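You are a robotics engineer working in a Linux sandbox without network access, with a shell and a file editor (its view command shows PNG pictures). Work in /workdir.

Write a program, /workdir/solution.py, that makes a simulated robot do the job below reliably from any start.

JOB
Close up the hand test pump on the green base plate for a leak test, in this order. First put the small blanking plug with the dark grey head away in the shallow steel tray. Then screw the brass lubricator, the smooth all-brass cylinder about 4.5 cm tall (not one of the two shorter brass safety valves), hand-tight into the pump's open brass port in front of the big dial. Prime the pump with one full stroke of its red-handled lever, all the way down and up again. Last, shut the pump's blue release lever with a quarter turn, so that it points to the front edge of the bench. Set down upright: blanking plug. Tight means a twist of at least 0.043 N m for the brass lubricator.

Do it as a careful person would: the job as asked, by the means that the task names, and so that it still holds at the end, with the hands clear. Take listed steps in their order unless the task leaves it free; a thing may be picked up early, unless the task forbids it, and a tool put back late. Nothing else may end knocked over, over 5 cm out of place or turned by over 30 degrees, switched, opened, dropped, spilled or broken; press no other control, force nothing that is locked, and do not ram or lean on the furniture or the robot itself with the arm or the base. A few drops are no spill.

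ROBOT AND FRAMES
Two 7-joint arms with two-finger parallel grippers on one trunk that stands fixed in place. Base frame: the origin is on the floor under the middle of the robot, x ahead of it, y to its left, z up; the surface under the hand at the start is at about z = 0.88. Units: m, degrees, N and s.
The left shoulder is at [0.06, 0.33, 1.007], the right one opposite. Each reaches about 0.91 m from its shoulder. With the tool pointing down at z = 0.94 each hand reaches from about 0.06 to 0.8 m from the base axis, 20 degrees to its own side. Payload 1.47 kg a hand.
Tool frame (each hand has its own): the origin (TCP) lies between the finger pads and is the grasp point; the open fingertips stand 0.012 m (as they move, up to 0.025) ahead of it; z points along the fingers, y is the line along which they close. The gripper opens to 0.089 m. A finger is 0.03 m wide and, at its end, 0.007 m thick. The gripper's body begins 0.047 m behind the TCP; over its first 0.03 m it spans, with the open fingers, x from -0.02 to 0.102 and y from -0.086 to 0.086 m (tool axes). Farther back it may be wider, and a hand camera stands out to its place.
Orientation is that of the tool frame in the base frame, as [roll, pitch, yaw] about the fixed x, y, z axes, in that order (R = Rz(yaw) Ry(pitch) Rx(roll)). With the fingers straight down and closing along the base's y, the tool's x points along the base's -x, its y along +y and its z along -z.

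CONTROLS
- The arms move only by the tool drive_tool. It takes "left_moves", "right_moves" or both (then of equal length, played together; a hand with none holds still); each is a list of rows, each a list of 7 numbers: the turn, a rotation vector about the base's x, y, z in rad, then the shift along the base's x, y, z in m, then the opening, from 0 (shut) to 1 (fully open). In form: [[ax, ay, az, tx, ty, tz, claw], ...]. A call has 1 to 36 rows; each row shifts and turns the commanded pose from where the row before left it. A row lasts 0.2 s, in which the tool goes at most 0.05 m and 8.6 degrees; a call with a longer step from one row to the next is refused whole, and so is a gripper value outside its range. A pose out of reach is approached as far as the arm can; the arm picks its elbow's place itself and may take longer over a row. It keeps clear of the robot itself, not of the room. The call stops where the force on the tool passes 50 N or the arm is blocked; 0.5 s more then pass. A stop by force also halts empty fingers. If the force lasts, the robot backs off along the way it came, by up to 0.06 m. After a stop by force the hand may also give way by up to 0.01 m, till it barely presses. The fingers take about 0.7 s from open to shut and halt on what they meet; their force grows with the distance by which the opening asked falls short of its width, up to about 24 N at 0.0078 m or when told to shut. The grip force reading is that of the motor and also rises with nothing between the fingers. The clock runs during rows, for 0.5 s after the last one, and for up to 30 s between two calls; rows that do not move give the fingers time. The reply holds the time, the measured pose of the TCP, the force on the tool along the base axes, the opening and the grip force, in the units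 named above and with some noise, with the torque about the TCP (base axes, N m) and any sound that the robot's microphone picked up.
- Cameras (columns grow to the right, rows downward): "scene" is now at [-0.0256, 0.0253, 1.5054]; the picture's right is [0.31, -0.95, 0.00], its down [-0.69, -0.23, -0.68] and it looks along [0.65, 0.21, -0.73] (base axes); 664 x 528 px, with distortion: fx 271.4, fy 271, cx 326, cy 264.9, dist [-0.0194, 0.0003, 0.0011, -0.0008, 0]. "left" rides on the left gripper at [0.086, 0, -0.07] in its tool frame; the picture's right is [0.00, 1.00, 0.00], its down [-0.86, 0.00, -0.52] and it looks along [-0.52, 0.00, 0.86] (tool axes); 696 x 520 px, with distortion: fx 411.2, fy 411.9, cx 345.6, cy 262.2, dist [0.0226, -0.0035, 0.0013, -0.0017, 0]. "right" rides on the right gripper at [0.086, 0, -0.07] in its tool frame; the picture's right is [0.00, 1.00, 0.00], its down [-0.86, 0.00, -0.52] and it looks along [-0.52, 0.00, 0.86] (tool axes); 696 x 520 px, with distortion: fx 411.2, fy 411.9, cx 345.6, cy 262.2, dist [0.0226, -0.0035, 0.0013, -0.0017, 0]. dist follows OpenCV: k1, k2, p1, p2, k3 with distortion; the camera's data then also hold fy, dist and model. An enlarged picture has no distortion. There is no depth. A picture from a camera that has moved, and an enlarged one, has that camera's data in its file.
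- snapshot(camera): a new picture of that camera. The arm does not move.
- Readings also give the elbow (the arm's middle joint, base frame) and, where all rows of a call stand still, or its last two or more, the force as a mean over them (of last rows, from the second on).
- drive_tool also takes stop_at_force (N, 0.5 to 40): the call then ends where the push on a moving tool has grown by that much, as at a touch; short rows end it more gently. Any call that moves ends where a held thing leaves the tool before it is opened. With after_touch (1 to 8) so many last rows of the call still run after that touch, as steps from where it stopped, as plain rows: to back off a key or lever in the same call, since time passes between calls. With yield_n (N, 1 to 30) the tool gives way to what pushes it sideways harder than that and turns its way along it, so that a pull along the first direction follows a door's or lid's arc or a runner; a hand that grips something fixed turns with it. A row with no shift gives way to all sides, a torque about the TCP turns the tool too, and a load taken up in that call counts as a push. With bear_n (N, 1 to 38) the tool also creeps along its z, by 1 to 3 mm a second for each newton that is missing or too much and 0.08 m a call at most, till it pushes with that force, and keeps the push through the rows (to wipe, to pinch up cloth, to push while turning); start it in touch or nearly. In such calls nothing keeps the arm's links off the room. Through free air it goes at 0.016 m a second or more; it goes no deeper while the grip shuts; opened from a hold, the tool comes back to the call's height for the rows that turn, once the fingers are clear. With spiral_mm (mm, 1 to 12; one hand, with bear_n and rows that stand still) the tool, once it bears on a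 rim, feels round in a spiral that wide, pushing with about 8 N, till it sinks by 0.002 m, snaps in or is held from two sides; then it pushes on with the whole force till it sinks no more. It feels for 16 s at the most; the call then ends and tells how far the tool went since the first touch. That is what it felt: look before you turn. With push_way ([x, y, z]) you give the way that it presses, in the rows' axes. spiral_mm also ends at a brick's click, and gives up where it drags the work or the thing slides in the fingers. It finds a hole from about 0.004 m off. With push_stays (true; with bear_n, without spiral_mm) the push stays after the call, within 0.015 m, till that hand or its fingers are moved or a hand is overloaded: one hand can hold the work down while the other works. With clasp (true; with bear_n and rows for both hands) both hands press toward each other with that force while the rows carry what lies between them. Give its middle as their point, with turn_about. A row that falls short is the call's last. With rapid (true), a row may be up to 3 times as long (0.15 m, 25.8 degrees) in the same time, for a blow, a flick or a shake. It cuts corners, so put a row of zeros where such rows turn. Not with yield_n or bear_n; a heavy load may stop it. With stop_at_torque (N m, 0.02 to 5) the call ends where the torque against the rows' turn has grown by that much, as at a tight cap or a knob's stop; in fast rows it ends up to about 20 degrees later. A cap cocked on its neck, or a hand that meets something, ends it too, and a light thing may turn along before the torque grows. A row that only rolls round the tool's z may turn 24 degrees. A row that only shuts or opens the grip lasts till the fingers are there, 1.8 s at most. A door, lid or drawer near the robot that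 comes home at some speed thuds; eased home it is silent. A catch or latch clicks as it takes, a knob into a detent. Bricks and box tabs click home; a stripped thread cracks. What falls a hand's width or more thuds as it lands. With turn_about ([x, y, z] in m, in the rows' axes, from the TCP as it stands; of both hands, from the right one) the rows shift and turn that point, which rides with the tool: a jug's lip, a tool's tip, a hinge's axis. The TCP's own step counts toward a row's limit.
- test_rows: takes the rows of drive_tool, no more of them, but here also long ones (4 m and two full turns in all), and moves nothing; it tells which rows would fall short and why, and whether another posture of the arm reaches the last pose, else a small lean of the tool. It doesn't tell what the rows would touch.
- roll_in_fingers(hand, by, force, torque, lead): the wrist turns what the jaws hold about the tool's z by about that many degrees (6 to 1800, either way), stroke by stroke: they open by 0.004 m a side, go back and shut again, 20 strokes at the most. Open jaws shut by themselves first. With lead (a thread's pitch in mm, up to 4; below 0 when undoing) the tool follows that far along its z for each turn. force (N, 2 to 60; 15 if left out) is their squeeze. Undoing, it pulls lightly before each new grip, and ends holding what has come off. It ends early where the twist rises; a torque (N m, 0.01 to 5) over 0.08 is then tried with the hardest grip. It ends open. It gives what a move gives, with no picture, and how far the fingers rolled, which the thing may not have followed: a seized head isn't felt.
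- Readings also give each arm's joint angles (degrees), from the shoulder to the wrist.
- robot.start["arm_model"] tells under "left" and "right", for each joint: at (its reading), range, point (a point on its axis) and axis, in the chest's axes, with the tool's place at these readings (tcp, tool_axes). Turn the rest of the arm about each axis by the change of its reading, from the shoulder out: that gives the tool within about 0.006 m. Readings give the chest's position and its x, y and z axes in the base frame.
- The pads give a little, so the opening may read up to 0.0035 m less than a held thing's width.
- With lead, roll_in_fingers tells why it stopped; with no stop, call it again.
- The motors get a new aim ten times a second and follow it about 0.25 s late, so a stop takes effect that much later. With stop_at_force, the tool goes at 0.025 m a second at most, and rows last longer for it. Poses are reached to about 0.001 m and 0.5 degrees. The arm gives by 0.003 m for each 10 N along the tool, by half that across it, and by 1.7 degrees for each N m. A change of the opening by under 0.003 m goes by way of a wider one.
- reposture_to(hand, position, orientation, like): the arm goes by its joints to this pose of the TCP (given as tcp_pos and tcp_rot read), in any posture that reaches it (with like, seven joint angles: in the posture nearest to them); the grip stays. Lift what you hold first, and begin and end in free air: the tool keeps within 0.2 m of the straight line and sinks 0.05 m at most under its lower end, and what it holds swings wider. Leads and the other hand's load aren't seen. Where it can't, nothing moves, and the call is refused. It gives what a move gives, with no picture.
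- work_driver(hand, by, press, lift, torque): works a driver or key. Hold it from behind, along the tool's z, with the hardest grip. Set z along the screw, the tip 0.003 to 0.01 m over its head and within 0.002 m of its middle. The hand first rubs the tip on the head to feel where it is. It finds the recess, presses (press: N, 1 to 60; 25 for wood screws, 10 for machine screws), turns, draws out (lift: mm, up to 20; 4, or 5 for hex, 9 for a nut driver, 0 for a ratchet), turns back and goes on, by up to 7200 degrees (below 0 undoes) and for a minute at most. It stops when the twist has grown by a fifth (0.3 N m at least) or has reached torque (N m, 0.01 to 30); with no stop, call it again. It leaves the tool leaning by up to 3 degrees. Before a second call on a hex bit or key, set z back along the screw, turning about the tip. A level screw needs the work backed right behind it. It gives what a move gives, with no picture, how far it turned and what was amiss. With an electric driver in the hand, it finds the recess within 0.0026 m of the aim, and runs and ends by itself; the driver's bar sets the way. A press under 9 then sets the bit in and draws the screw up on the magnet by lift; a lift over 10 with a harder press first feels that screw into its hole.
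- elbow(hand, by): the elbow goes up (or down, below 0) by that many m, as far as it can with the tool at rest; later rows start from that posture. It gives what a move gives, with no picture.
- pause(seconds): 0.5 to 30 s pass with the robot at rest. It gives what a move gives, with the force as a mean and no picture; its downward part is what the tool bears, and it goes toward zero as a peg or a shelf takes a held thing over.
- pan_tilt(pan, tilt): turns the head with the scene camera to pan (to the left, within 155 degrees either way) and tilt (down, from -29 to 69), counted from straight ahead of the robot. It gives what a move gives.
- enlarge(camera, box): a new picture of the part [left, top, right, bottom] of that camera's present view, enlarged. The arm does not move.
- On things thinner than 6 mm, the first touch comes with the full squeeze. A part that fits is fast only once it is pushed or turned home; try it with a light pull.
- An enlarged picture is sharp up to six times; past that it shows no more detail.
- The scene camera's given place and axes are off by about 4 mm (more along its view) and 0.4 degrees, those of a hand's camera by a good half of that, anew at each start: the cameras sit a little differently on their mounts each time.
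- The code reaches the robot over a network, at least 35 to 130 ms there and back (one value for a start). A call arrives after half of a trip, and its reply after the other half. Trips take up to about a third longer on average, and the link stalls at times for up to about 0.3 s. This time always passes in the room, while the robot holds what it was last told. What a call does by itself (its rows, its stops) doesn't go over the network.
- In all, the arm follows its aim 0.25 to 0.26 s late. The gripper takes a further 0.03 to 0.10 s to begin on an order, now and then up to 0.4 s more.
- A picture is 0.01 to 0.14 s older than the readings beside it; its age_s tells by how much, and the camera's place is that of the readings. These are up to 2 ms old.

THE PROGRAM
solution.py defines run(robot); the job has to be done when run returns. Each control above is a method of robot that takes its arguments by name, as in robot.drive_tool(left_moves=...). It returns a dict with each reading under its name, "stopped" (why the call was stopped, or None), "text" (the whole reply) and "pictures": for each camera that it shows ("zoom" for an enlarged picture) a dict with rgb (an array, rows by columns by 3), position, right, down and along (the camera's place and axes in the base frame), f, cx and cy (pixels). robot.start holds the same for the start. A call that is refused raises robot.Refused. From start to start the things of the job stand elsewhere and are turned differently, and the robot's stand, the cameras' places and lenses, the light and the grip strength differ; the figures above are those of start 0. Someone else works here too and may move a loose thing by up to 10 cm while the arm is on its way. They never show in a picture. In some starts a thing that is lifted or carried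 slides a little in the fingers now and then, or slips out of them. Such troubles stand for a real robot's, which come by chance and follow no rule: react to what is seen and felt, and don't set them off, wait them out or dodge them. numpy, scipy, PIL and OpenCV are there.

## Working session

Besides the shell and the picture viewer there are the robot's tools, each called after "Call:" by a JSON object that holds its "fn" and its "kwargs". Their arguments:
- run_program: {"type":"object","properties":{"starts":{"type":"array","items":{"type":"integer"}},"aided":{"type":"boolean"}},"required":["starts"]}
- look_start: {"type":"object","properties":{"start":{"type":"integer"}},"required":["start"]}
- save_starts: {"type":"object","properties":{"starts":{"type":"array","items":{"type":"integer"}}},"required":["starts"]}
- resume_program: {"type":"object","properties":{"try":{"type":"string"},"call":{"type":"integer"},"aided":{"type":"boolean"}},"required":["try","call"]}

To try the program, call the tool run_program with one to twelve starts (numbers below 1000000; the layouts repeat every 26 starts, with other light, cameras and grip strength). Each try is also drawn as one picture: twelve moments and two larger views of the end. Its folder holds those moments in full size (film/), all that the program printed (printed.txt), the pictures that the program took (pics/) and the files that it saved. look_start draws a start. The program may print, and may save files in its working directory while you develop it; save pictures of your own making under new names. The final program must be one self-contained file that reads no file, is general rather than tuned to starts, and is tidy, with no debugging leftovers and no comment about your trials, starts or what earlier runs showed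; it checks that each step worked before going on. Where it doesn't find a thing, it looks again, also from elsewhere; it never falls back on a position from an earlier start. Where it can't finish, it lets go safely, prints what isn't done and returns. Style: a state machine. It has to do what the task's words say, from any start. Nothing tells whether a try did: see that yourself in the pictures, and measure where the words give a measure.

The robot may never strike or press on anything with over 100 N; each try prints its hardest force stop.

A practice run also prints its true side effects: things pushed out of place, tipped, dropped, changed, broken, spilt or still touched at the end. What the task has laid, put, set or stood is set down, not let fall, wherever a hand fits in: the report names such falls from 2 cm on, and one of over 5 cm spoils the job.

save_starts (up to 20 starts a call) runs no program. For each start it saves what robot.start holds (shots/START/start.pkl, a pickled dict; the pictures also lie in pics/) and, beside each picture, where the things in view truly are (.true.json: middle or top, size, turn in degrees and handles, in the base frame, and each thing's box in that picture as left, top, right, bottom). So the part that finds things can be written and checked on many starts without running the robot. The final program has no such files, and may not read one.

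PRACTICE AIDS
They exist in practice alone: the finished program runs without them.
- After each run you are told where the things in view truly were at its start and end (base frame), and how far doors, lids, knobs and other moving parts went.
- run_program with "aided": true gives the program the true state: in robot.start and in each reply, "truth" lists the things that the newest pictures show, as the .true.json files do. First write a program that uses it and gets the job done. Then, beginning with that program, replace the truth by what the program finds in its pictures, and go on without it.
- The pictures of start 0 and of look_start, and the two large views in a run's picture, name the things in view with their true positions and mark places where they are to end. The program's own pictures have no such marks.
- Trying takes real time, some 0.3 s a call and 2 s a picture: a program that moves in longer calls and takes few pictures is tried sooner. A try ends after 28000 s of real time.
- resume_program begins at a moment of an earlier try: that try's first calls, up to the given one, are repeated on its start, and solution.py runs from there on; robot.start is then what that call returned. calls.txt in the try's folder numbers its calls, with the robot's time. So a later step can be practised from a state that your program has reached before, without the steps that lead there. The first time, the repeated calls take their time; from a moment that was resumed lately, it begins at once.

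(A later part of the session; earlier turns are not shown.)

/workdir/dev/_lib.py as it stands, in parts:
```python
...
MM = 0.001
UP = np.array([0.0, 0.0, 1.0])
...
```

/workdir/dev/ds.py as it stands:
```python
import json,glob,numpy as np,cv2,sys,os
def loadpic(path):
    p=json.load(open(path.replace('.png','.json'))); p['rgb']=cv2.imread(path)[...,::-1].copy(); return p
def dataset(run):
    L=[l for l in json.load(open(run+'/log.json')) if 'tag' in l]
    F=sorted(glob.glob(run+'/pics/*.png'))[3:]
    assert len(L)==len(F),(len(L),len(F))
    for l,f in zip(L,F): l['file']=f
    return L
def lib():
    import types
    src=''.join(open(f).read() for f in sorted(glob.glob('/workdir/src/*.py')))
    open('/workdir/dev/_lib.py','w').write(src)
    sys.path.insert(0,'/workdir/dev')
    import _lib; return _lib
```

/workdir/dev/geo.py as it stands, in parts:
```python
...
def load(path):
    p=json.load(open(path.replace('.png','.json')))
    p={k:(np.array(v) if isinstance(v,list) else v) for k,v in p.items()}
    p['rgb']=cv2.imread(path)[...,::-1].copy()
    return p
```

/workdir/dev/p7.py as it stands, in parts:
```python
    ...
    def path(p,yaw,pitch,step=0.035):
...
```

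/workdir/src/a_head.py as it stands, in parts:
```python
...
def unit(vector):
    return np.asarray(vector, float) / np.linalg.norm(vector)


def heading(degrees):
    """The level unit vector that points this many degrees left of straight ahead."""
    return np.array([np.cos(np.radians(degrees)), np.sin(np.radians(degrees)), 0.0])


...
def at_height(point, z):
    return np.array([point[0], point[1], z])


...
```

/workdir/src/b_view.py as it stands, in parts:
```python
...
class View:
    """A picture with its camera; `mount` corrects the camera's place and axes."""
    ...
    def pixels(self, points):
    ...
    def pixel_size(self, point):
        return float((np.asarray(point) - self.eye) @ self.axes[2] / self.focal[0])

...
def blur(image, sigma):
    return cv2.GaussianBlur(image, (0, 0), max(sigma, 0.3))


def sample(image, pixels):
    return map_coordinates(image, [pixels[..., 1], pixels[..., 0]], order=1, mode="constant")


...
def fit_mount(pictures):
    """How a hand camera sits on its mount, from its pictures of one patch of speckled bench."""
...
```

```bash
cd /workdir/dev; cat > t_cal2.py <<'E'
from ds import *
S=lib(); np.set_printoptions(precision=2,suppress=True)
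orig=S.least_squares
import inspect
def spy(f,x0,**k):
    r=orig(f,x0,**k); cl=inspect.getclosurevars(f).nonlocals
    res=f(r.x)[:-6]*0.3; i=0
    for a,b,h,t in cl['matches']:
        g=res[i:i+2*len(h)].reshape(-1,2); i+=2*len(h)
        print('  ',a,b,len(h),np.median(g,0),1.48*np.median(abs(g-np.median(g,0)),0))
    return r
S.least_squares=spy
for run in sorted(glob.glob('/workdir/runs/010_*'))[:2]:
    L=dataset(run); sv=[loadpic(l['file']) for l in L if l['tag'] in('survey','survey2','tray')]
    print([p['age_s'] for p in sv])
    m=S.fit_mount([sv[i] for i in [3,0,1,2,4,5]])
E
python3 t_cal2.py
```

```text
[0.05, 0.046, 0.021, 0.035, 0.045, 0.046]
   1 0 171 [0.17 0.47] [0.11 0.12]
   2 0 145 [ 0.09 -0.08] [0.11 0.08]
   2 1 167 [-0.11 -0.53] [0.07 0.17]
   3 0 82 [-0.17  0.5 ] [0.09 0.17]
   3 1 78 [-0.3  -0.05] [0.09 0.13]
   3 2 71 [-0.16  0.46] [0.11 0.07]
   4 0 42 [-0.08  0.64] [0.1  0.17]
   4 1 35 [-0.2   0.01] [0.11 0.09]
   4 2 26 [-0.12  0.47] [0.1  0.09]
   4 3 47 [0.07 0.01] [0.08 0.06]
   5 0 178 [-0.1   0.03] [0.15 0.1 ]
   5 1 189 [-0.25 -0.45] [0.06 0.05]
   5 2 184 [-0.15  0.1 ] [0.09 0.16]
   5 3 96 [-0.   -0.42] [0.14 0.16]
   5 4 43 [-0.1  -0.55] [0.12 0.11]
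[0.036, 0.035, 0.041, 0.052, 0.032, 0.038]
   1 0 153 [-0.06  0.14] [0.07 0.06]
   2 0 91 [-0.29 -0.16] [0.06 0.09]
   2 1 101 [-0.25 -0.26] [0.06 0.12]
   3 0 79 [-0.04  0.23] [0.12 0.14]
   3 1 72 [0.03 0.04] [0.13 0.13]
   3 2 15 [0.12 0.25] [0.06 0.04]
   4 0 75 [0.05 0.23] [0.19 0.21]
   4 1 76 [0.09 0.08] [0.17 0.2 ]
   4 2 34 [0.19 0.21] [0.1  0.08]
   4 3 65 [0.15 0.1 ] [0.09 0.06]
   5 0 138 [ 0.27 -0.02] [0.09 0.07]
   5 1 153 [ 0.33 -0.16] [0.11 0.09]
   5 2 116 [0.54 0.14] [0.06 0.06]
   5 3 60 [ 0.44 -0.15] [0.08 0.06]
   5 4 69 [ 0.32 -0.2 ] [0.12 0.09]
```

```bash
cd /workdir; cat > src/c_shape.py <<'E'
# --------------------------------------------------------------------------- turned parts

@dataclass
class Pose:
    """Place of a turned part: the end of its stem, and its axis from there to its head."""
    foot: np.ndarray
    axis: np.ndarray
    score: float = 0.0

    def point(self, height):
        return self.foot + height * self.axis

    @property
    def tilt(self):
        return float(np.degrees(np.arccos(np.clip(self.axis[2], -1, 1))))


def across(axis, hint):
    """Two unit vectors square to the axis, the first as near to `hint` as can be."""
    first = unit(hint - (hint @ axis) * axis + 1e-9 * np.array([axis[1], axis[2], -axis[0]]))
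    return first, np.cross(axis, first)


class Shape:
    """A turned part, as (from, to, radius, chamfer, material) in mm for each section."""

    def __init__(self, name, sections, bore=None):
        self.name = name
        self.sections = [(a * MM, b * MM, r * MM, c * MM, kind) for a, b, r, c, kind in sections]
        self.length = self.sections[-1][1]
        self.radius = max(section[2] for section in self.sections)
        self.bore = bore

    def seen_from(self, points, eye):
        """Which points (in the part's own frame) the part itself does not hide."""
        towards = eye - points
        towards /= np.linalg.norm(towards, axis=1, keepdims=True)
        along = points[:, None] + towards[:, None] * np.arange(1, 50, 1.5)[:, None] * MM
        radius, height = np.hypot(along[..., 0], along[..., 1]), along[..., 2]
        hidden = np.zeros(len(points), bool)
        for low, high, r, chamfer, _ in self.sections:
            depth = np.minimum(height - low, high - height)
            hidden |= ((depth > 0.1 * MM) & (radius < r - 0.2 * MM - np.maximum(chamfer - depth, 0))).any(1)
        return ~hidden

    def frame(self, pose, eye):
        axes = np.array([*across(pose.axis, eye - pose.foot), pose.axis])
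        return axes, axes @ (eye - pose.foot)

    def outline(self, pose, eye, spacing):
        """Points and tangents (own frame) of the rims and side lines that the eye sees."""
        eye = self.frame(pose, eye)[1]
        points, tangents = [], []

        def add_rim(height, r):
            turn = np.linspace(0, 2 * np.pi, int(2 * np.pi * r / spacing), endpoint=False)
            points.append(np.column_stack([r * np.cos(turn), r * np.sin(turn), 0 * turn + height]))
            tangents.append(np.column_stack([-np.sin(turn), np.cos(turn), 0 * turn]))

        for index, (low, high, r, chamfer, _) in enumerate(self.sections):
            for height, inward, beside in ((low, 1, index - 1), (high, -1, index + 1)):
                if 0 <= beside < len(self.sections) and self.sections[beside][2] > r - chamfer:
                    continue
                add_rim(height + inward * chamfer, r)
                if chamfer > 0.5 * MM and inward * (height - eye[2]) > 0:
                    add_rim(height, r - chamfer)
            if eye[0] > r and eye[0] > 0.15 * abs(eye[2]):
                heights = np.arange(low + chamfer + spacing / 2, high - chamfer, spacing)
                cosine = r / eye[0]
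                for side in (-1, 1):
                    points.append(np.column_stack([0 * heights + r * cosine,
                                                   0 * heights + side * r * np.sqrt(1 - cosine ** 2), heights]))
                    tangents.append(np.tile(UP, (len(heights), 1)))
        if self.bore:
            add_rim(self.length, self.bore)
        points, tangents = np.concatenate(points), np.concatenate(tangents)
        seen = self.seen_from(points, eye)
        return points[seen], tangents[seen]

    def skin(self, pose, eye):
        """Points (own frame) on the visible faces that mirror the room, by material."""
        axes, eye = self.frame(pose, eye)
        found = {}
        for low, high, r, chamfer, kind in self.sections:
            turn = np.arange(0, 2 * np.pi, 2.5 * MM / r)
            ring = np.column_stack([np.cos(turn), np.sin(turn), 0 * turn])
            faces = [(ring * r + UP * height, ring) for height in np.arange(low + 1.5 * MM, high - MM, 2.5 * MM)]
            faces += [(ring * share * r + UP * height, np.tile(UP * way, (len(ring), 1)))
                      for share in (0.35, 0.75) for height, way in ((low, -1), (high, 1))]
            points, normals = (np.concatenate(part) for part in zip(*faces))
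            towards = unit(eye)
            facing = normals @ towards
            mirrored = (2 * facing[:, None] * normals - towards) @ axes
            keep = (facing > 0.45) & (mirrored[:, 2] > 0.1) & self.seen_from(points, eye)
            found.setdefault(kind, []).append(points[keep])
        return {kind: np.concatenate(parts) for kind, parts in found.items()}


PLUG = Shape("blanking plug", [(0, 7, 6.4, 0.4, "brass"), (7, 13, 11.2, 0.8, "brass"),
                               (13, 19, 7, 0, "steel"), (19, 31, 11, 1, "steel")])
LUBRICATOR = Shape("lubricator", [(0, 7, 6.4, 0.4, "brass"), (7, 12, 10.6, 0.8, "brass"),
                                  (12, 40, 12, 0.8, "brass"), (40, 45, 9.1, 0.8, "brass")])
PORT = Shape("port", [(0, 6, 11, 0.6, "brass")], bore=6.75 * MM)


def edge_maps(rgb, sigma, power):
    """Edge direction as the cosine and sine of twice its angle, weighted by contrast."""
    soft = blur(np.sqrt(rgb) * 16, sigma)
    gx, gy = (cv2.Sobel(soft, cv2.CV_32F, k, 1 - k) * sigma / 8 for k in (1, 0))
    xx, yy, xy = (gx * gx).sum(-1), (gy * gy).sum(-1), (gx * gy).sum(-1)
    scale = ((xx + yy) / 25 + 1) ** power * 25
    return (xx - yy) / scale, 2 * xy / scale


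def edge_pixels(view, points, tangents):
    """Pixels of edge points, and the weights that test the edge maps against their direction."""
    where = view.pixels(points)
    way = view.pixels(points + 0.1 * MM * tangents) - where
    angle = 2 * np.arctan2(way[:, 0], -way[:, 1])
    return where, np.cos(angle), np.sin(angle)


def edge_match(view, maps, points, tangents):
    where, cosine, sine = edge_pixels(view, points, tangents)
    return cosine * sample(maps[0], where) + sine * sample(maps[1], where)


def refine(view, shape, pose, slide_only=False):
    """Move a pose until the part's rims and sides lie on the edges in the picture."""
    size = view.pixel_size(pose.foot)
    middle = shape.length / 2
    for width in (0.7 * MM, 0.35 * MM, 0.2 * MM):
        maps = edge_maps(view.rgb, max(width / size, 0.9), 0.75)
        points, tangents = shape.outline(pose, view.eye, 0.8 * MM)
        start, centre = pose, pose.point(middle)
        sight = unit(centre - view.eye)
        shifts = np.eye(3)[:2] if slide_only else np.array([*across(sight, view.axes[0]), 5 * sight])
        leans = np.array(across(start.axis, view.axes[0])) / (0.4 * shape.length)

        def moved(change):
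            change = change * width
            axis = start.axis if slide_only else unit(start.axis + change[3:] @ leans)
            return Pose(centre + change[:len(shifts)] @ shifts - middle * axis, axis)

        def cost(change):
            trial = moved(change)
            axes = shape.frame(trial, view.eye)[0]
            return -edge_match(view, maps, trial.foot + points @ axes, tangents @ axes).mean()

        count = 2 if slide_only else 5
        simplex = np.vstack([np.zeros(count), 1.2 * np.eye(count)])
        pose = moved(minimize(cost, simplex[0], method="Nelder-Mead",
                              options=dict(initial_simplex=simplex, xatol=0.05, fatol=1e-4, maxfev=400)).x)
    points, tangents = shape.outline(pose, view.eye, 0.8 * MM)
    axes = shape.frame(pose, view.eye)[0]
    maps = edge_maps(view.rgb, max(0.3 * MM / size, 0.9), 1.0)
    pose.score = float(edge_match(view, maps, pose.foot + points @ axes, tangents @ axes).mean())
    return pose


E
cat >> dev/ds.py <<'E'
def draw(S,view,shape,pose,scale=1,col=(0,255,0),im=None):
    if im is None: im=cv2.resize(np.ascontiguousarray(view.rgb[...,::-1]).astype(np.uint8),None,fx=scale,fy=scale,interpolation=cv2.INTER_CUBIC)
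    pts,t=shape.outline(pose,view.eye,0.0012); ax=shape.frame(pose,view.eye)[0]
    for u,v in (view.pixels(pose.foot+pts@ax)+.5)*scale-.5: cv2.circle(im,(int(u*16),int(v*16)),14,col,-1,cv2.LINE_AA,4)
    return im
def crop(im,uv,h):
    im=cv2.copyMakeBorder(im,h,h,h,h,0); u,v=int(uv[0]),int(uv[1]); return im[v:v+2*h,u:u+2*h]
def sheet(ims,cols,out,size=None):
    if size: ims=[cv2.resize(i,size,interpolation=cv2.INTER_AREA) for i in ims]
    while len(ims)%cols: ims.append(np.zeros_like(ims[0]))
    cv2.imwrite(out,np.vstack([np.hstack(ims[i:i+cols]) for i in range(0,len(ims),cols)]))
def mount_of(S,run):
    f=run+'/mount.npy'
    if not os.path.exists(f):
        L=dataset(run); sv=[loadpic(l['file']) for l in L if l['tag'] in('survey','survey2','tray') or l['tag'].startswith('hover ')]
        np.save(f,S.fit_mount([sv[3]]+sv[:3]+sv[4:]))
    return np.load(f)
E
cat > dev/t_fit.py <<'E'
from ds import *
import time
S=lib(); np.set_printoptions(precision=2,suppress=True); ims=[]
for run in sorted(glob.glob('/workdir/runs/010_*')):
    L=dataset(run); m=mount_of(S,run); print(run,m[:3]*1000,np.degrees(m[3:]))
    for l in L:
        k=l['tag'].split(' ',1)
        if k[0]=='port':
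            c=np.array(l['truth']['test port']['centre']); sh=S.PORT; foot=S.at_height(c,0.902)
        elif k[0] in('hoverzoom','around','held'):
            t=l['truth'][k[1]]; sh=S.PLUG if 'plug' in k[1] else S.LUBRICATOR; foot=np.array(t['centre'])-[0,0,sh.length/2-0.0005]
        else: continue
        v=S.View(loadpic(l['file']),m); t0=time.time()
        p=S.refine(v,sh,S.Pose(foot,S.UP),slide_only=k[0]=='port')
        print('%-28s'%l['tag'],(p.foot-foot)*1000,np.degrees(p.axis[:2]),'%.2f'%p.score,'%.1fs'%(time.time()-t0))
        if k[0]!='hoverzoom' and run[-1]=='0': ims.append(crop(draw(S,v,sh,p),v.pixels(p.point(sh.length/2)),230))
sheet(ims,3,'/workdir/view/m1.png')
E
cd dev; python3 t_fit.py
```

```text
/workdir/runs/010_start0 [-3.12  1.34  0.33] [ 0.1  -0.35 -0.17]
port                         [-0.06 -0.4   0.  ] [0. 0.] 0.78 0.4s
port                         [-0.37 -0.7   0.  ] [0. 0.] 0.73 0.4s
hoverzoom blanking plug      [ 1.74  0.19 -1.81] [-1.76 -0.71] 0.71 0.5s
around blanking plug         [ 1.69 -0.17 -1.21] [-1.57 -0.47] 0.66 0.8s
held blanking plug           [ 1.52 -0.44 -2.11] [-1.7  -0.13] 0.70 0.9s
hoverzoom brass lubricator   [ 2.39 -0.48 -2.24] [-2.05  0.07] 0.68 0.7s
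around brass lubricator      [ 1.66 -0.74 -0.89] [-1.6   0.15] 0.60 0.6s
held brass lubricator        [ 3.39 -2.42 -4.59] [1.02 2.63] 0.53 0.6s
/workdir/runs/010_start3 [ 0.01 -0.13 -1.63] [ 0.01 -0.15 -0.05]
port                         [-0.61  0.16  0.  ] [0. 0.] 0.84 0.4s
port                         [-0.31 -0.1   0.  ] [0. 0.] 0.78 0.4s
hoverzoom blanking plug      [ 2.5   4.22 -2.37] [-2.95 -5.21] 0.75 0.8s
around blanking plug         [ 0.97  1.05 -1.05] [-1.22 -0.66] 0.66 0.7s
held blanking plug           [ 0.74  0.65 -0.89] [-1.05 -0.42] 0.62 0.6s
hoverzoom brass lubricator   [ 4.   -0.89 -4.56] [-1.53  1.02] 0.68 0.6s
around brass lubricator      [ 1.03  0.15 -2.17] [ 2.9  -0.41] 0.57 0.6s
held brass lubricator        [ 1.82 -0.97 -2.81] [2.67 1.83] 0.56 0.6s
/workdir/runs/010_start6 [ 1.39  0.39 -3.01] [ 0.05 -0.02 -0.05]
port                         [-0.61  0.74  0.  ] [0. 0.] 0.79 0.4s
port                         [-0.7 -0.1  0. ] [0. 0.] 0.74 0.4s
hoverzoom blanking plug      [ 1.07  0.47 -1.26] [-1.75  0.26] 0.70 0.6s
around blanking plug         [ 0.93  0.39 -0.85] [-1.56  0.21] 0.67 0.6s
held blanking plug           [ 0.59  0.69 -1.47] [-1.7   0.11] 0.67 0.7s
hoverzoom brass lubricator   [ 3.19  0.12 -3.55] [-2.14  0.87] 0.68 0.6s
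around brass lubricator      [-1.14  0.78  0.05] [0.27 0.05] 0.57 0.7s
held brass lubricator        [  4.17  -5.66 -13.28] [2.14 9.43] 0.03 0.6s
```

View /workdir/view/m1.png

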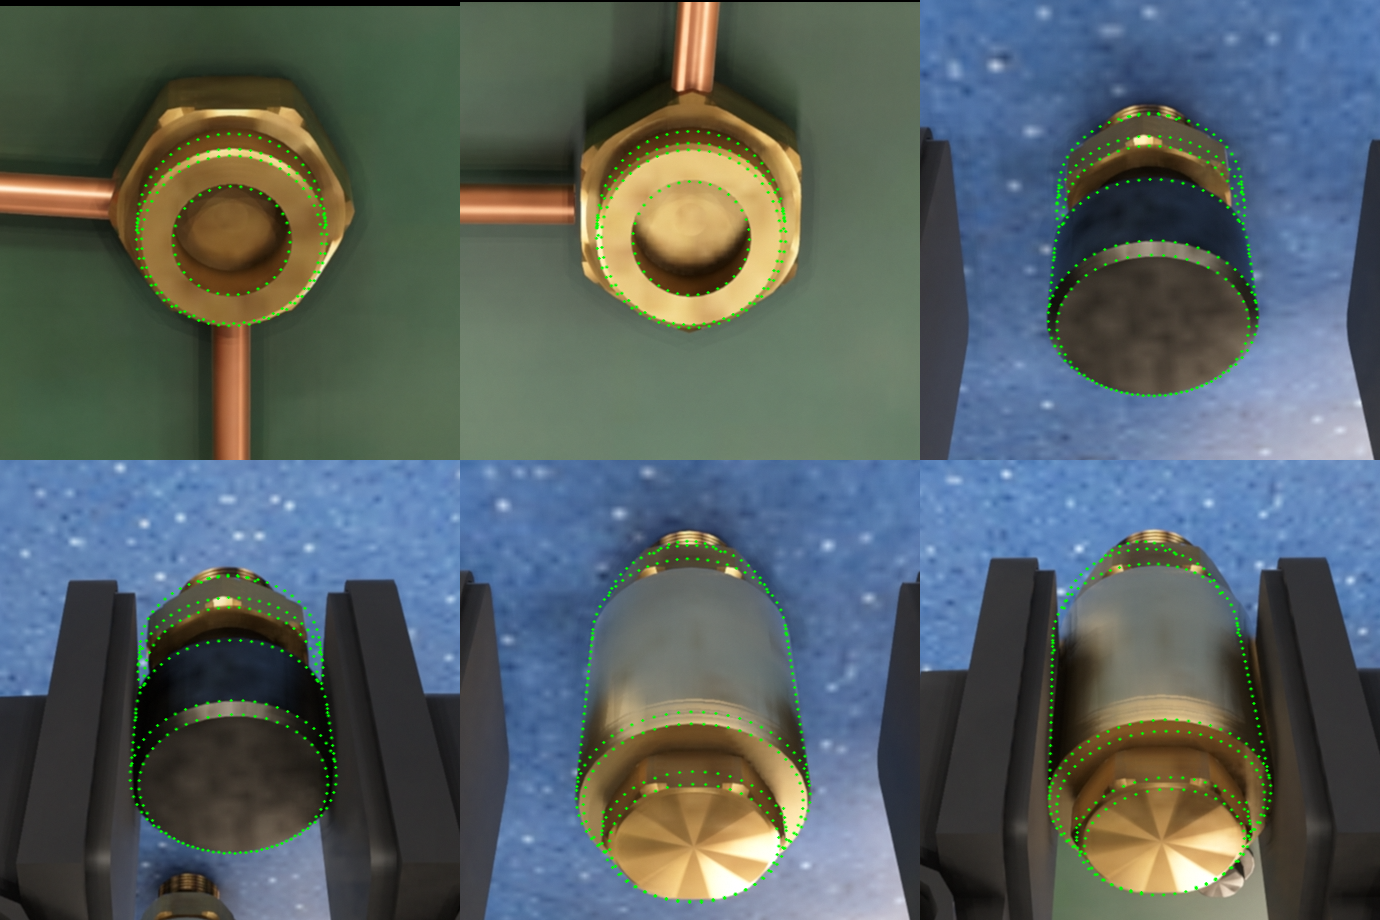

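```bash
cd /workdir/dev; cat > t_prof.py <<'E'
from ds import *
S=lib(); np.set_printoptions(precision=2,suppress=True); ims=[]
def flat(v,sh,p,res=0.00008):
    # view resampled on the plane through the axis that faces the camera
    e1,e2=S.across(p.axis,v.eye-p.foot)
    h=np.arange(-0.004,0.05,res); w=np.arange(-0.016,0.016,res)
    P=p.foot+h[None,:,None]*p.axis+w[:,None,None]*e2
    uv=v.pixels(P).astype(np.float32); im=cv2.remap(np.ascontiguousarray(v.rgb[...,::-1]),uv[...,0],uv[...,1],cv2.INTER_CUBIC).clip(0,255).astype(np.uint8)
    for k in range(0,50):
        x=int((k*0.001+0.004)/res); cv2.line(im,(x,0),(x,14 if k%5==0 else 6),(0,255,255),1)
        if k%5==0: cv2.putText(im,str(k),(x-6,28),0,0.4,(0,255,255),1)
    for k in range(-15,16):
        y=int((k*0.001+0.016)/res); cv2.line(im,(0,y),(14 if k%5==0 else 6,y),(0,255,255),1)
    return im
for run,tag,sh in (('/workdir/runs/010_start6','fallen brass lubricator',S.LUBRICATOR),('/workdir/runs/010_start6','fallen blanking plug',S.PLUG),('/workdir/runs/010_start3','fallen brass lubricator',S.LUBRICATOR),('/workdir/runs/010_start0','fallen brass lubricator',S.LUBRICATOR)):
    l=[l for l in dataset(run) if l['tag']==tag][0]; t=l['truth'][tag[7:]]; print(t)
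    v=S.View(loadpic(l['file']),mount_of(S,run)); c=np.array(t['centre'])
    best=max((S.refine(v,sh,S.Pose(c-sh.length/2*S.heading(a),S.heading(a))) for a in np.arange(0,360,90)+t['yaw']),key=lambda p:p.score)
    print(best, (best.point(sh.length/2)-c)*1000, np.degrees(np.arccos(S.unit(v.eye-c)@best.axis)))
    ims.append(flat(v,sh,best))
sheet(ims,2,'/workdir/view/m1.png')
E
python3 t_prof.py
```

```text
{'name': 'brass lubricator', 'centre': [0.334, 0.126, 0.892], 'size': [0.024, 0.024, 0.045], 'yaw': -166.0, 'tilt': 90, 'foot_top_z': [0.875, 0.909]}
Pose(foot=array([0.34, 0.11, 0.89]), axis=array([-0.22,  0.97, -0.03]), score=0.6253461811823323) [-1.54  1.04  2.2 ] 85.23426766993344
{'name': 'blanking plug', 'centre': [0.38, -0.007, 0.891], 'size': [0.022, 0.022, 0.031], 'yaw': -108.0, 'tilt': 90, 'foot_top_z': [0.877, 0.905]}
Pose(foot=array([ 0.37, -0.  ,  0.89]), axis=array([ 0.95, -0.31,  0.06]), score=0.5204053869100853) [ 1.58  0.27 -3.49] 112.45549295722657
{'name': 'brass lubricator', 'centre': [0.355, 0.044, 0.892], 'size': [0.024, 0.024, 0.045], 'yaw': 85.0, 'tilt': 90, 'foot_top_z': [0.876, 0.908]}
Pose(foot=array([0.33, 0.05, 0.89]), axis=array([ 1.  , -0.1 ,  0.02]), score=0.48142349060394113) [ 0.73  0.17 -1.15] 115.519371980266
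{'name': 'brass lubricator', 'centre': [0.518, 0.104, 0.895], 'size': [0.024, 0.024, 0.045], 'yaw': -85.0, 'tilt': 101, 'foot_top_z': [0.879, 0.912]}
Pose(foot=array([0.54, 0.11, 0.89]), axis=array([-0.99, -0.08,  0.1 ]), score=0.3652449513870963) [-0.66  0.08 -0.04] 57.5116670661198
```

View /workdir/view/m1.png

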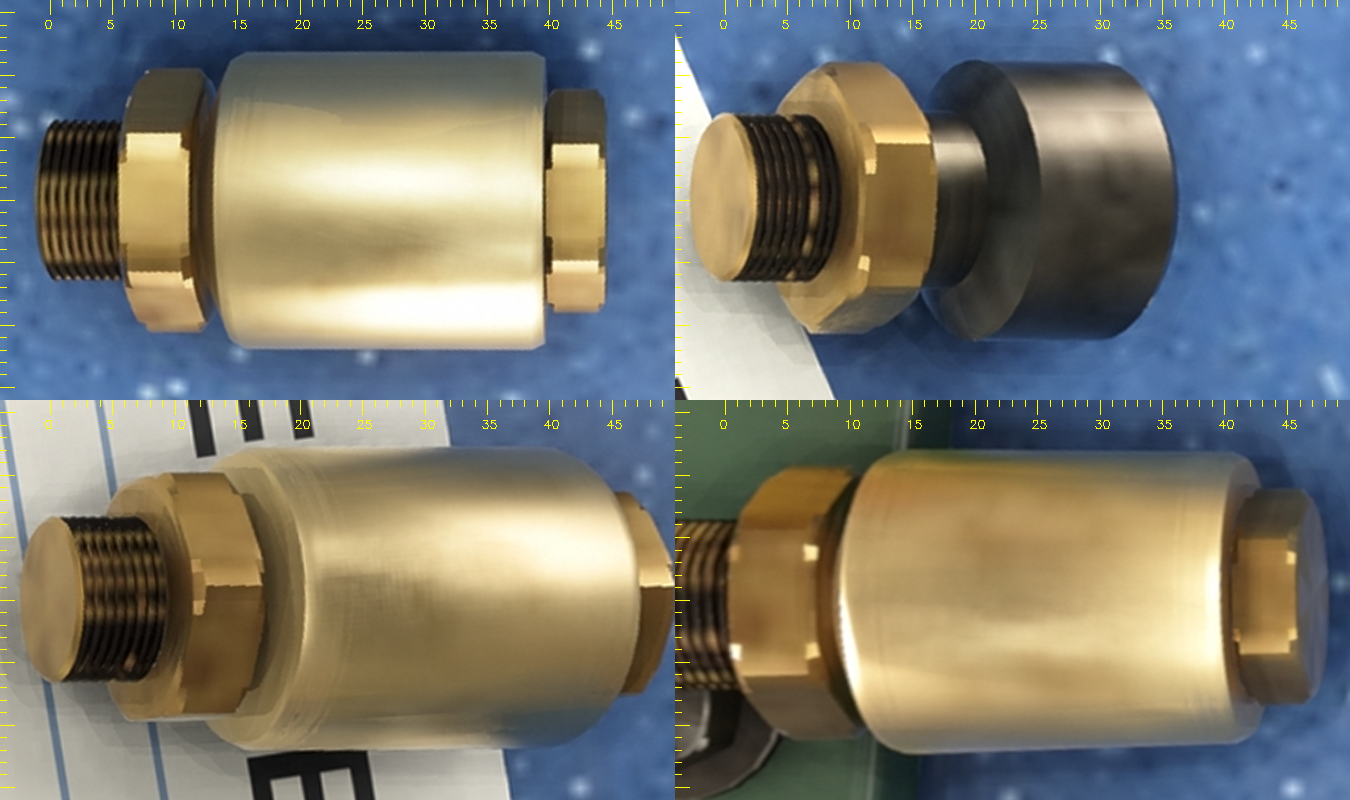

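```bash
cd /workdir; python3 - <<'E'
s=open('src/c_shape.py').read()
a=s.index('class Shape:'); b=s.index('def edge_maps')
new='''class Shape:
    """A turned part, measured in mm from the end of its stem.

    `profile` lists (height, radius); `rims` (height, radius) and `sides` (from, to,
    radius) are the lines that show as sharp edges; `steel` is where its grey head begins.
    """

    def __init__(self, name, profile, rims, sides=(), steel=None):
        self.name = name
        self.heights, self.radii = np.array(profile, float).T * MM
        self.rims, self.sides = np.array(rims, float) * MM, np.array(sides, float) * MM
        self.length, self.radius = self.heights[-1], self.radii.max()
        self.steel = np.inf if steel is None else steel * MM

    def frame(self, pose, eye):
        """The part's own axes, with x towards the eye, and the eye's place in them."""
        axes = np.array([*across(pose.axis, eye - pose.foot), pose.axis])
        return axes, axes @ (eye - pose.foot)

    def unhidden(self, points, eye):
        towards = (eye - points) / np.linalg.norm(eye - points, axis=1, keepdims=True)
        along = points[:, None] + towards[:, None] * np.arange(0.7, 50, 1.2)[:, None] * MM
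        room = np.interp(along[..., 2], self.heights, self.radii, left=0, right=0)
        return (np.hypot(along[..., 0], along[..., 1]) > room - 0.15 * MM).all(1)

    def outline(self, pose, eye, spacing):
        """Points and tangents, in the part's own frame, of the edges that the eye sees."""
        eye = self.frame(pose, eye)[1]
        points, tangents = [], []
        for height, radius in self.rims:
            ring = circle(radius, spacing)
            points.append(ring * radius + UP * height)
            tangents.append(np.cross(UP, ring))
        for low, high, radius in self.sides if eye[0] > 0.2 * abs(eye[2]) else ():
            heights = np.arange(low + spacing / 2, high, spacing * np.hypot(1, eye[2] / eye[0]))
            for side in (-1, 1):
                points.append(radius * heading(side * np.degrees(np.arccos(radius / eye[0]))) + UP * heights[:, None])
                tangents.append(np.tile(UP, (len(heights), 1)))
        points, tangents = np.concatenate(points), np.concatenate(tangents)
        seen = self.unhidden(points, eye)
        return points[seen], tangents[seen]

    def skin(self, pose, eye):
        """Points, in the part's own frame, on the faces that mirror the room and not the bench."""
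        axes, eye = self.frame(pose, eye)
        faces = []
        for height in np.arange(8 * MM, self.length - MM, 2.5 * MM):
            radius = np.interp(height, self.heights, self.radii)
            ring = circle(radius, 2.5 * MM)
            faces.append((ring * radius + UP * height, ring))
        for end, way in ((0, -1), (-1, 1)):
            for radius in np.array([0.3, 0.75]) * self.radii[end]:
                ring = circle(radius, 2 * MM)
                faces.append((ring * radius + UP * self.heights[end], np.tile(way * UP, (len(ring), 1))))
        points, normals = (np.concatenate(part) for part in zip(*faces))
        facing = normals @ unit(eye)
        mirrored = (2 * facing[:, None] * normals - unit(eye)) @ axes
        return points[(facing > 0.45) & (mirrored[:, 2] > 0.1) & self.unhidden(points, eye)]


def circle(radius, spacing):
    turn = np.linspace(0, 2 * np.pi, max(int(2 * np.pi * radius / spacing), 4), endpoint=False)
    return np.column_stack([np.cos(turn), np.sin(turn), np.zeros(len(turn))])


PLUG = Shape("blanking plug",
             profile=[(0, 6.4), (7, 6.4), (7.1, 11), (13, 11), (13.1, 7), (19, 7), (19.5, 11), (30, 11), (31, 10)],
             rims=[(0, 6.4), (7.5, 11), (12.5, 11), (19.5, 11), (30, 11), (31, 10)],
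             sides=[(0, 7, 6.5), (13, 19, 7), (19.5, 30, 11)], steel=13)
LUBRICATOR = Shape("lubricator",
                   profile=[(0, 6.4), (7, 6.4), (7.1, 10.2), (12, 10.2), (15, 12), (39.5, 12), (40, 11.4),
                            (40.1, 8.5), (45, 8.2)],
                   rims=[(0, 6.4), (7.5, 10.2), (15, 12), (39.6, 11.9), (45, 8.2)],
                   sides=[(0, 7, 6.5), (15, 39.5, 12)])
PORT = Shape("port", profile=[(0, 11), (5.4, 11), (6, 10.4)], rims=[(0, 11), (5.4, 11), (6, 10.4), (6, 6.75)])


'''
open('src/c_shape.py','w').write(s[:a]+new+s[b:])
E
cat > dev/t_dims.py <<'E'
from ds import *
S=lib(); np.set_printoptions(precision=2,suppress=True,linewidth=200)
import copy
from scipy.optimize import minimize
data={'plug':[],'lub':[],'port':[]}
for run in sorted(glob.glob('/workdir/runs/01[01]_*')):
    L=dataset(run); m=mount_of(S,run)
    for l in L:
        k=l['tag'].split(' ',1)
        if k[0]=='port':
            c=np.array(l['truth']['test port']['centre']); key='port'; ps=[S.Pose(S.at_height(c,0.902),S.UP)]; sh=S.PORT
        elif k[0] in('hoverzoom','around','fallen'):
            t=l['truth'][k[1]]; key='plug' if 'plug' in k[1] else 'lub'; sh=S.PLUG if key=='plug' else S.LUBRICATOR; c=np.array(t['centre'])
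            if t['tilt']==0: ps=[S.Pose(S.at_height(c,0.88),S.UP)]
            elif t['tilt']==180: ps=[S.Pose(S.at_height(c,0.88+sh.length),-S.UP)]
            elif t['tilt']==90: ps=[S.Pose(S.at_height(c,0.88+(0.012 if key=='lub' else 0.011))-sh.length/2*S.heading(t['yaw']+a),S.heading(t['yaw']+a)) for a in (90,-90)]
            else: continue
        else: continue
        v=S.View(loadpic(l['file']),m)
        p=max((S.refine(v,sh,p,slide_only=True) for p in ps),key=lambda p:p.score)
        print(run[-7:],'%-28s'%l['tag'],(p.point(sh.length/2)-c)*1000,'%.2f'%p.score)
        if p.score>0.3: data[key].append([v,p,S.edge_maps(v.rgb,max(0.00015/v.pixel_size(p.foot),0.9),0.75)])
# response of each rim over (height, radius)
ims=[]
for key,sh in (('plug',S.PLUG),('lub',S.LUBRICATOR),('port',S.PORT)):
    hs=np.arange(-3,48,0.2); rs=np.arange(4,14,0.1); acc=np.zeros((len(rs),len(hs))); cnt=acc+1e-9
    for v,p,maps in data[key]:
        ax,eye=sh.frame(p,v.eye); ring=S.circle(1,0.1); tan=np.cross(S.UP,ring)
        for i,r in enumerate(rs):
            P=ring[None]*r*1e-3+S.UP*hs[:,None,None]*1e-3
            prof=np.interp(hs*1e-3,sh.heights,sh.radii)
            Q=ring[None]*np.maximum(r*1e-3,prof)[:,None,None]+S.UP*hs[:,None,None]*1e-3
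            if i%10==0 : vis=sh.unhidden(Q.reshape(-1,3),eye).reshape(len(hs),-1)
            e=S.edge_match(v,maps,p.foot+P@ax,np.broadcast_to(tan,P.shape)@ax)
            acc[i]+=(e*vis).sum(1); cnt[i]+=vis.sum(1)
    a=acc/(cnt+20); im=cv2.applyColorMap((np.clip(a/a.max(),0,1)*255).astype(np.uint8)[::-1],cv2.COLORMAP_INFERNO); im=cv2.resize(im,None,fx=5,fy=2.5,interpolation=cv2.INTER_CUBIC)
    for k in range(0,48): x=int((k+3+0.1)*25); cv2.line(im,(x,0),(x,5),(255,255,255)); cv2.putText(im,str(k),(x-6,17),0,0.33,(255,255,255))
    for k in range(5,14): y=int((14-0.05-k)*25); cv2.line(im,(0,y),(6,y),(255,255,255)); cv2.putText(im,str(k),(8,y+4),0,0.33,(255,255,255))
    for h,r in sh.rims*1000: cv2.circle(im,(int((h+3.1)*25),int((13.95-r)*25)),3,(0,255,0),-1)
    ims.append(im)
sheet(ims,1,'/workdir/view/m1.png')
E
cd dev; python3 t_dims.py
```

```text
_start0 port                         [-0.06 -0.35  7.  ] 0.78
_start0 port                         [-0.38 -0.67  7.  ] 0.74
_start0 hoverzoom blanking plug      [-0.12 -0.24  0.5 ] 0.71
_start0 around blanking plug         [-0.36 -0.43  0.5 ] 0.67
_start0 fallen blanking plug         [-1.04 -0.15  0.5 ] 0.63
_start0 hoverzoom brass lubricator   [-0.43 -0.35  0.5 ] 0.67
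_start0 around brass lubricator      [ 0.33 -0.63  0.5 ] 0.61
_start3 port                         [-0.62  0.2   7.  ] 0.84
_start3 port                         [-0.32 -0.09  7.  ] 0.77
_start3 hoverzoom blanking plug      [0.16 0.16 0.5 ] 0.75
_start3 around blanking plug         [-0.08  0.    0.5 ] 0.67
_start3 fallen blanking plug         [0.06 0.19 0.5 ] 0.75
_start3 hoverzoom brass lubricator   [-0.18 -0.19  0.5 ] 0.64
_start3 around brass lubricator      [ 0.69 -0.1   0.5 ] 0.65
_start3 fallen brass lubricator      [-0.23  0.32  0.  ] 0.59
_start6 port                         [-0.61  0.77  7.  ] 0.78
_start6 port                         [-0.7  -0.08  7.  ] 0.74
_start6 hoverzoom blanking plug      [-0.5  0.6  0.5] 0.70
_start6 around blanking plug         [-0.76  0.5   0.5 ] 0.68
_start6 fallen blanking plug         [-0.44  0.37  0.  ] 0.60
_start6 hoverzoom brass lubricator   [-0.71  0.78  0.5 ] 0.62
_start6 around brass lubricator      [0.07 0.92 0.5 ] 0.56
_start6 fallen brass lubricator      [-0.42  0.94  0.  ] 0.74Traceback (most recent call last):
  File "/workdir/dev/t_dims.py", line 34, in <module>
    e=S.edge_match(v,maps,p.foot+P@ax,np.broadcast_to(tan,P.shape)@ax)
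  File "/workdir/dev/_lib.py", line 280, in edge_match
    return cosine * sample(maps[0], where) + sine * sample(maps[1], where)
           ~~~~~~~^~~~~~~~~~~~~~~~~~~~~~~~
ValueError: operands could not be broadcast together with shapes (255,2) (255,62) 
```

View /workdir/view/m1.png

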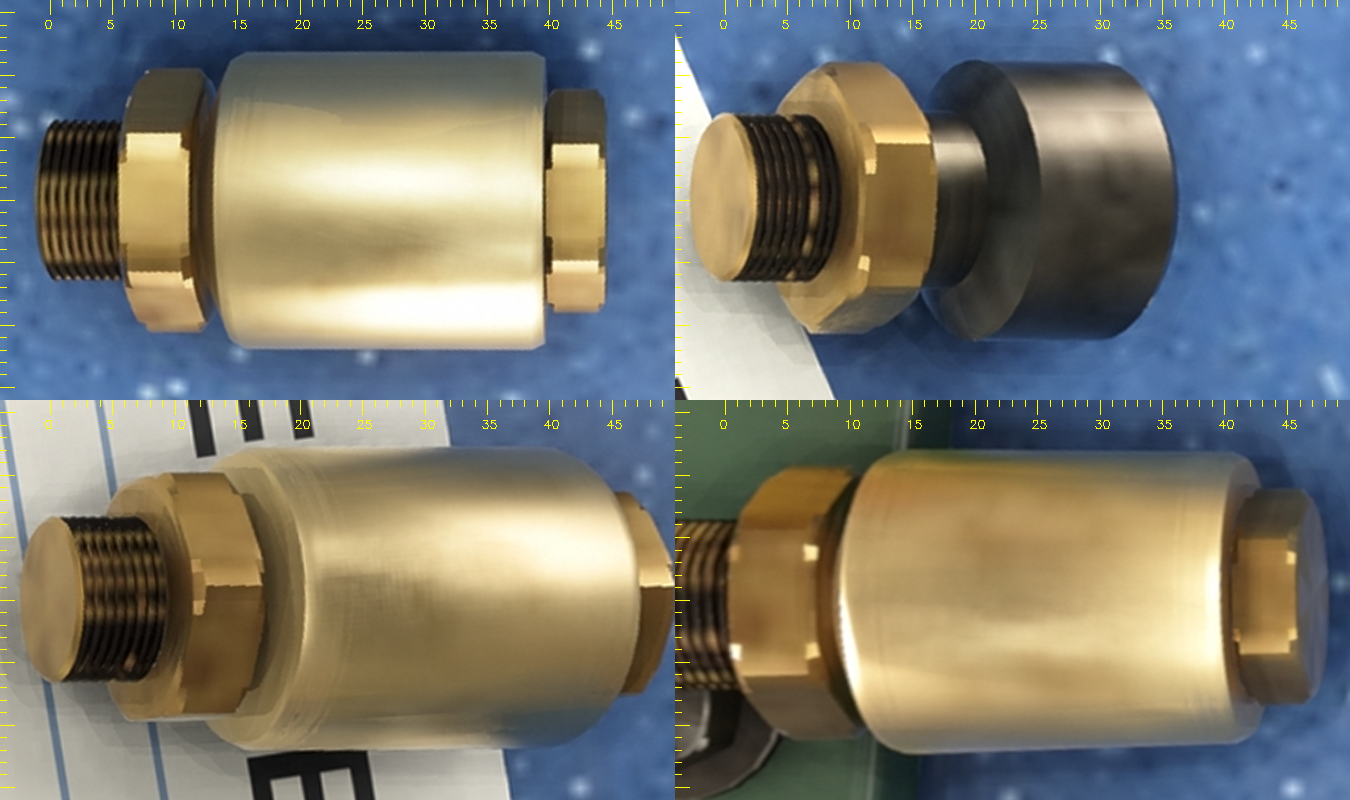

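```bash
cd /workdir; sed -i 's/angle = 2 \* np.arctan2(way\[:, 0\], -way\[:, 1\])/angle = 2 * np.arctan2(way[..., 0], -way[..., 1])/' src/c_shape.py; cd dev; python3 t_dims.py | tail -1
```

```text
_start6 fallen brass lubricator      [-0.42  0.94  0.  ] 0.74
```

View /workdir/view/m1.png

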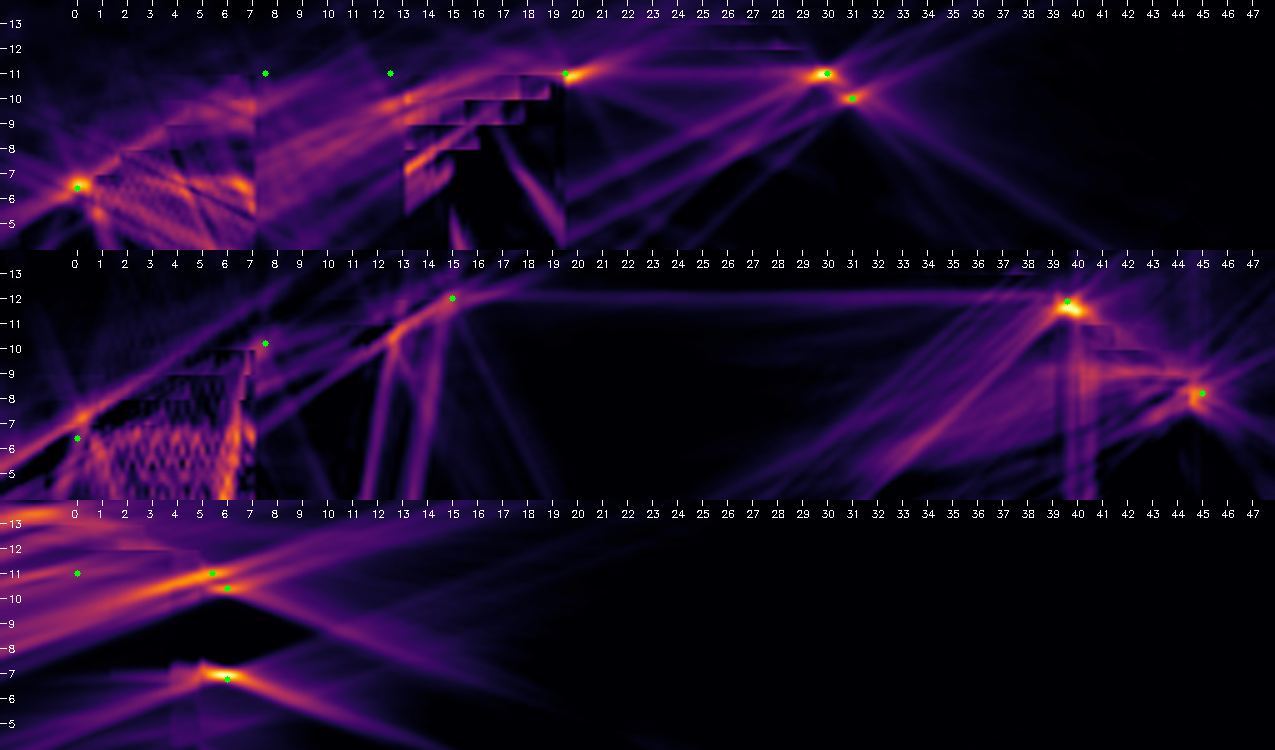

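```bash
cd /workdir; python3 - <<'E'
s=open('src/c_shape.py').read()
a=s.index('PLUG = Shape'); b=s.index('def edge_maps')
new='''PLUG = Shape("blanking plug",
             profile=[(0, 6.5), (7, 6.5), (7.1, 10), (13, 10), (13.1, 7), (19, 7), (19.9, 11), (30, 11), (31, 10)],
             rims=[(0, 6.5), (7.3, 10), (13, 10), (19.9, 11), (30, 11), (31, 10)],
             sides=[(0, 7, 6.5), (13, 19, 7), (20, 30, 11)], steel=13)
LUBRICATOR = Shape("lubricator",
                   profile=[(0, 6.5), (7, 6.5), (7.1, 10), (12, 10), (15, 12), (39.2, 12), (40, 11.3),
                            (40.1, 8.1), (45, 8.1)],
                   rims=[(0, 6.5), (7.3, 10), (15, 12), (39.2, 12), (40, 11.3), (45, 8.1)],
                   sides=[(0, 7, 6.5), (15, 39.2, 12)])
PORT = Shape("port", profile=[(0, 11), (5.4, 11), (6, 10.4)], rims=[(5.4, 11), (6, 10.4), (6, 7)])


'''
open('src/c_shape.py','w').write(s[:a]+new+s[b:])
E
cd dev; python3 t_fit.py; python3 - <<'E'
from ds import *
for l in dataset('/workdir/runs/010_start6'):
    if 'held brass' in l['tag']: print(l['file'],l['gap'],l['truth']['brass lubricator'],l['tcp'])
E
```

```text
/workdir/runs/010_start0 [-3.12  1.34  0.33] [ 0.1  -0.35 -0.17]
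port                         [-0.05 -0.4   0.  ] [0. 0.] 0.83 0.5s
port                         [-0.36 -0.72  0.  ] [0. 0.] 0.83 0.4s
hoverzoom blanking plug      [ 0.69 -0.13 -1.11] [-0.54 -0.1 ] 0.81 0.8s
around blanking plug         [ 0.13 -0.38 -0.47] [-0.09 -0.12] 0.82 0.6s
held blanking plug           [ 0.1  -0.81 -1.43] [-0.37  0.54] 0.81 0.6s
hoverzoom brass lubricator   [ 0.57 -0.69 -2.46] [1.23 0.91] 0.72 0.6s
around brass lubricator      [ 0.72 -0.68 -0.06] [-1.48  0.04] 0.66 0.8s
held brass lubricator        [ 0.61 -0.77 -3.13] [2.6  0.12] 0.61 0.7s
/workdir/runs/010_start3 [ 0.01 -0.13 -1.63] [ 0.01 -0.15 -0.05]
port                         [-0.62  0.12  0.  ] [0. 0.] 0.86 0.5s
port                         [-0.33 -0.14  0.  ] [0. 0.] 0.84 0.6s
hoverzoom blanking plug      [ 0.2   0.62 -0.39] [ 0.13 -0.62] 0.86 0.8s
around blanking plug         [-0.19  0.44 -0.4 ] [ 0.53 -0.42] 0.77 0.8s
held blanking plug           [-0.15  0.41 -0.41] [ 0.4  -0.49] 0.69 0.6s
hoverzoom brass lubricator   [ 0.2  -0.14  0.71] [-1.25 -0.02] 0.70 0.7s
around brass lubricator      [ 1.04 -0.39 -0.53] [-0.55  0.73] 0.64 0.6s
held brass lubricator        [ 1.1  -0.35 -1.82] [2.32 0.93] 0.66 0.5s
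/workdir/runs/010_start6 [ 1.39  0.39 -3.01] [ 0.05 -0.02 -0.05]
port                         [-0.61  0.71  0.  ] [0. 0.] 0.82 0.4s
port                         [-0.64 -0.14  0.  ] [0. 0.] 0.83 0.4s
hoverzoom blanking plug      [ 0.15  0.61 -0.73] [-0.58 -0.01] 0.80 0.9s
around blanking plug         [-0.41  0.52 -0.29] [-0.2  -0.03] 0.84 0.7s
held blanking plug           [-0.44  0.79 -1.02] [-0.68 -0.07] 0.81 0.8s
hoverzoom brass lubricator   [-0.26  0.76  0.62] [-1.16  0.04] 0.72 0.8s
around brass lubricator      [-0.93  0.92  0.61] [-0.63 -0.13] 0.58 0.9s
held brass lubricator        [-0.6   0.69  1.01] [-1.69 -0.26] 0.02 0.5s
/workdir/runs/010_start6/pics/058_zoom.png 0.0001 {'name': 'brass lubricator', 'centre': [0.334, 0.126, 0.892], 'size': [0.024, 0.024, 0.045], 'yaw': -166.0, 'tilt': 90, 'foot_top_z': [0.875, 0.909]} [0.3494, 0.0959, 0.9658]
```

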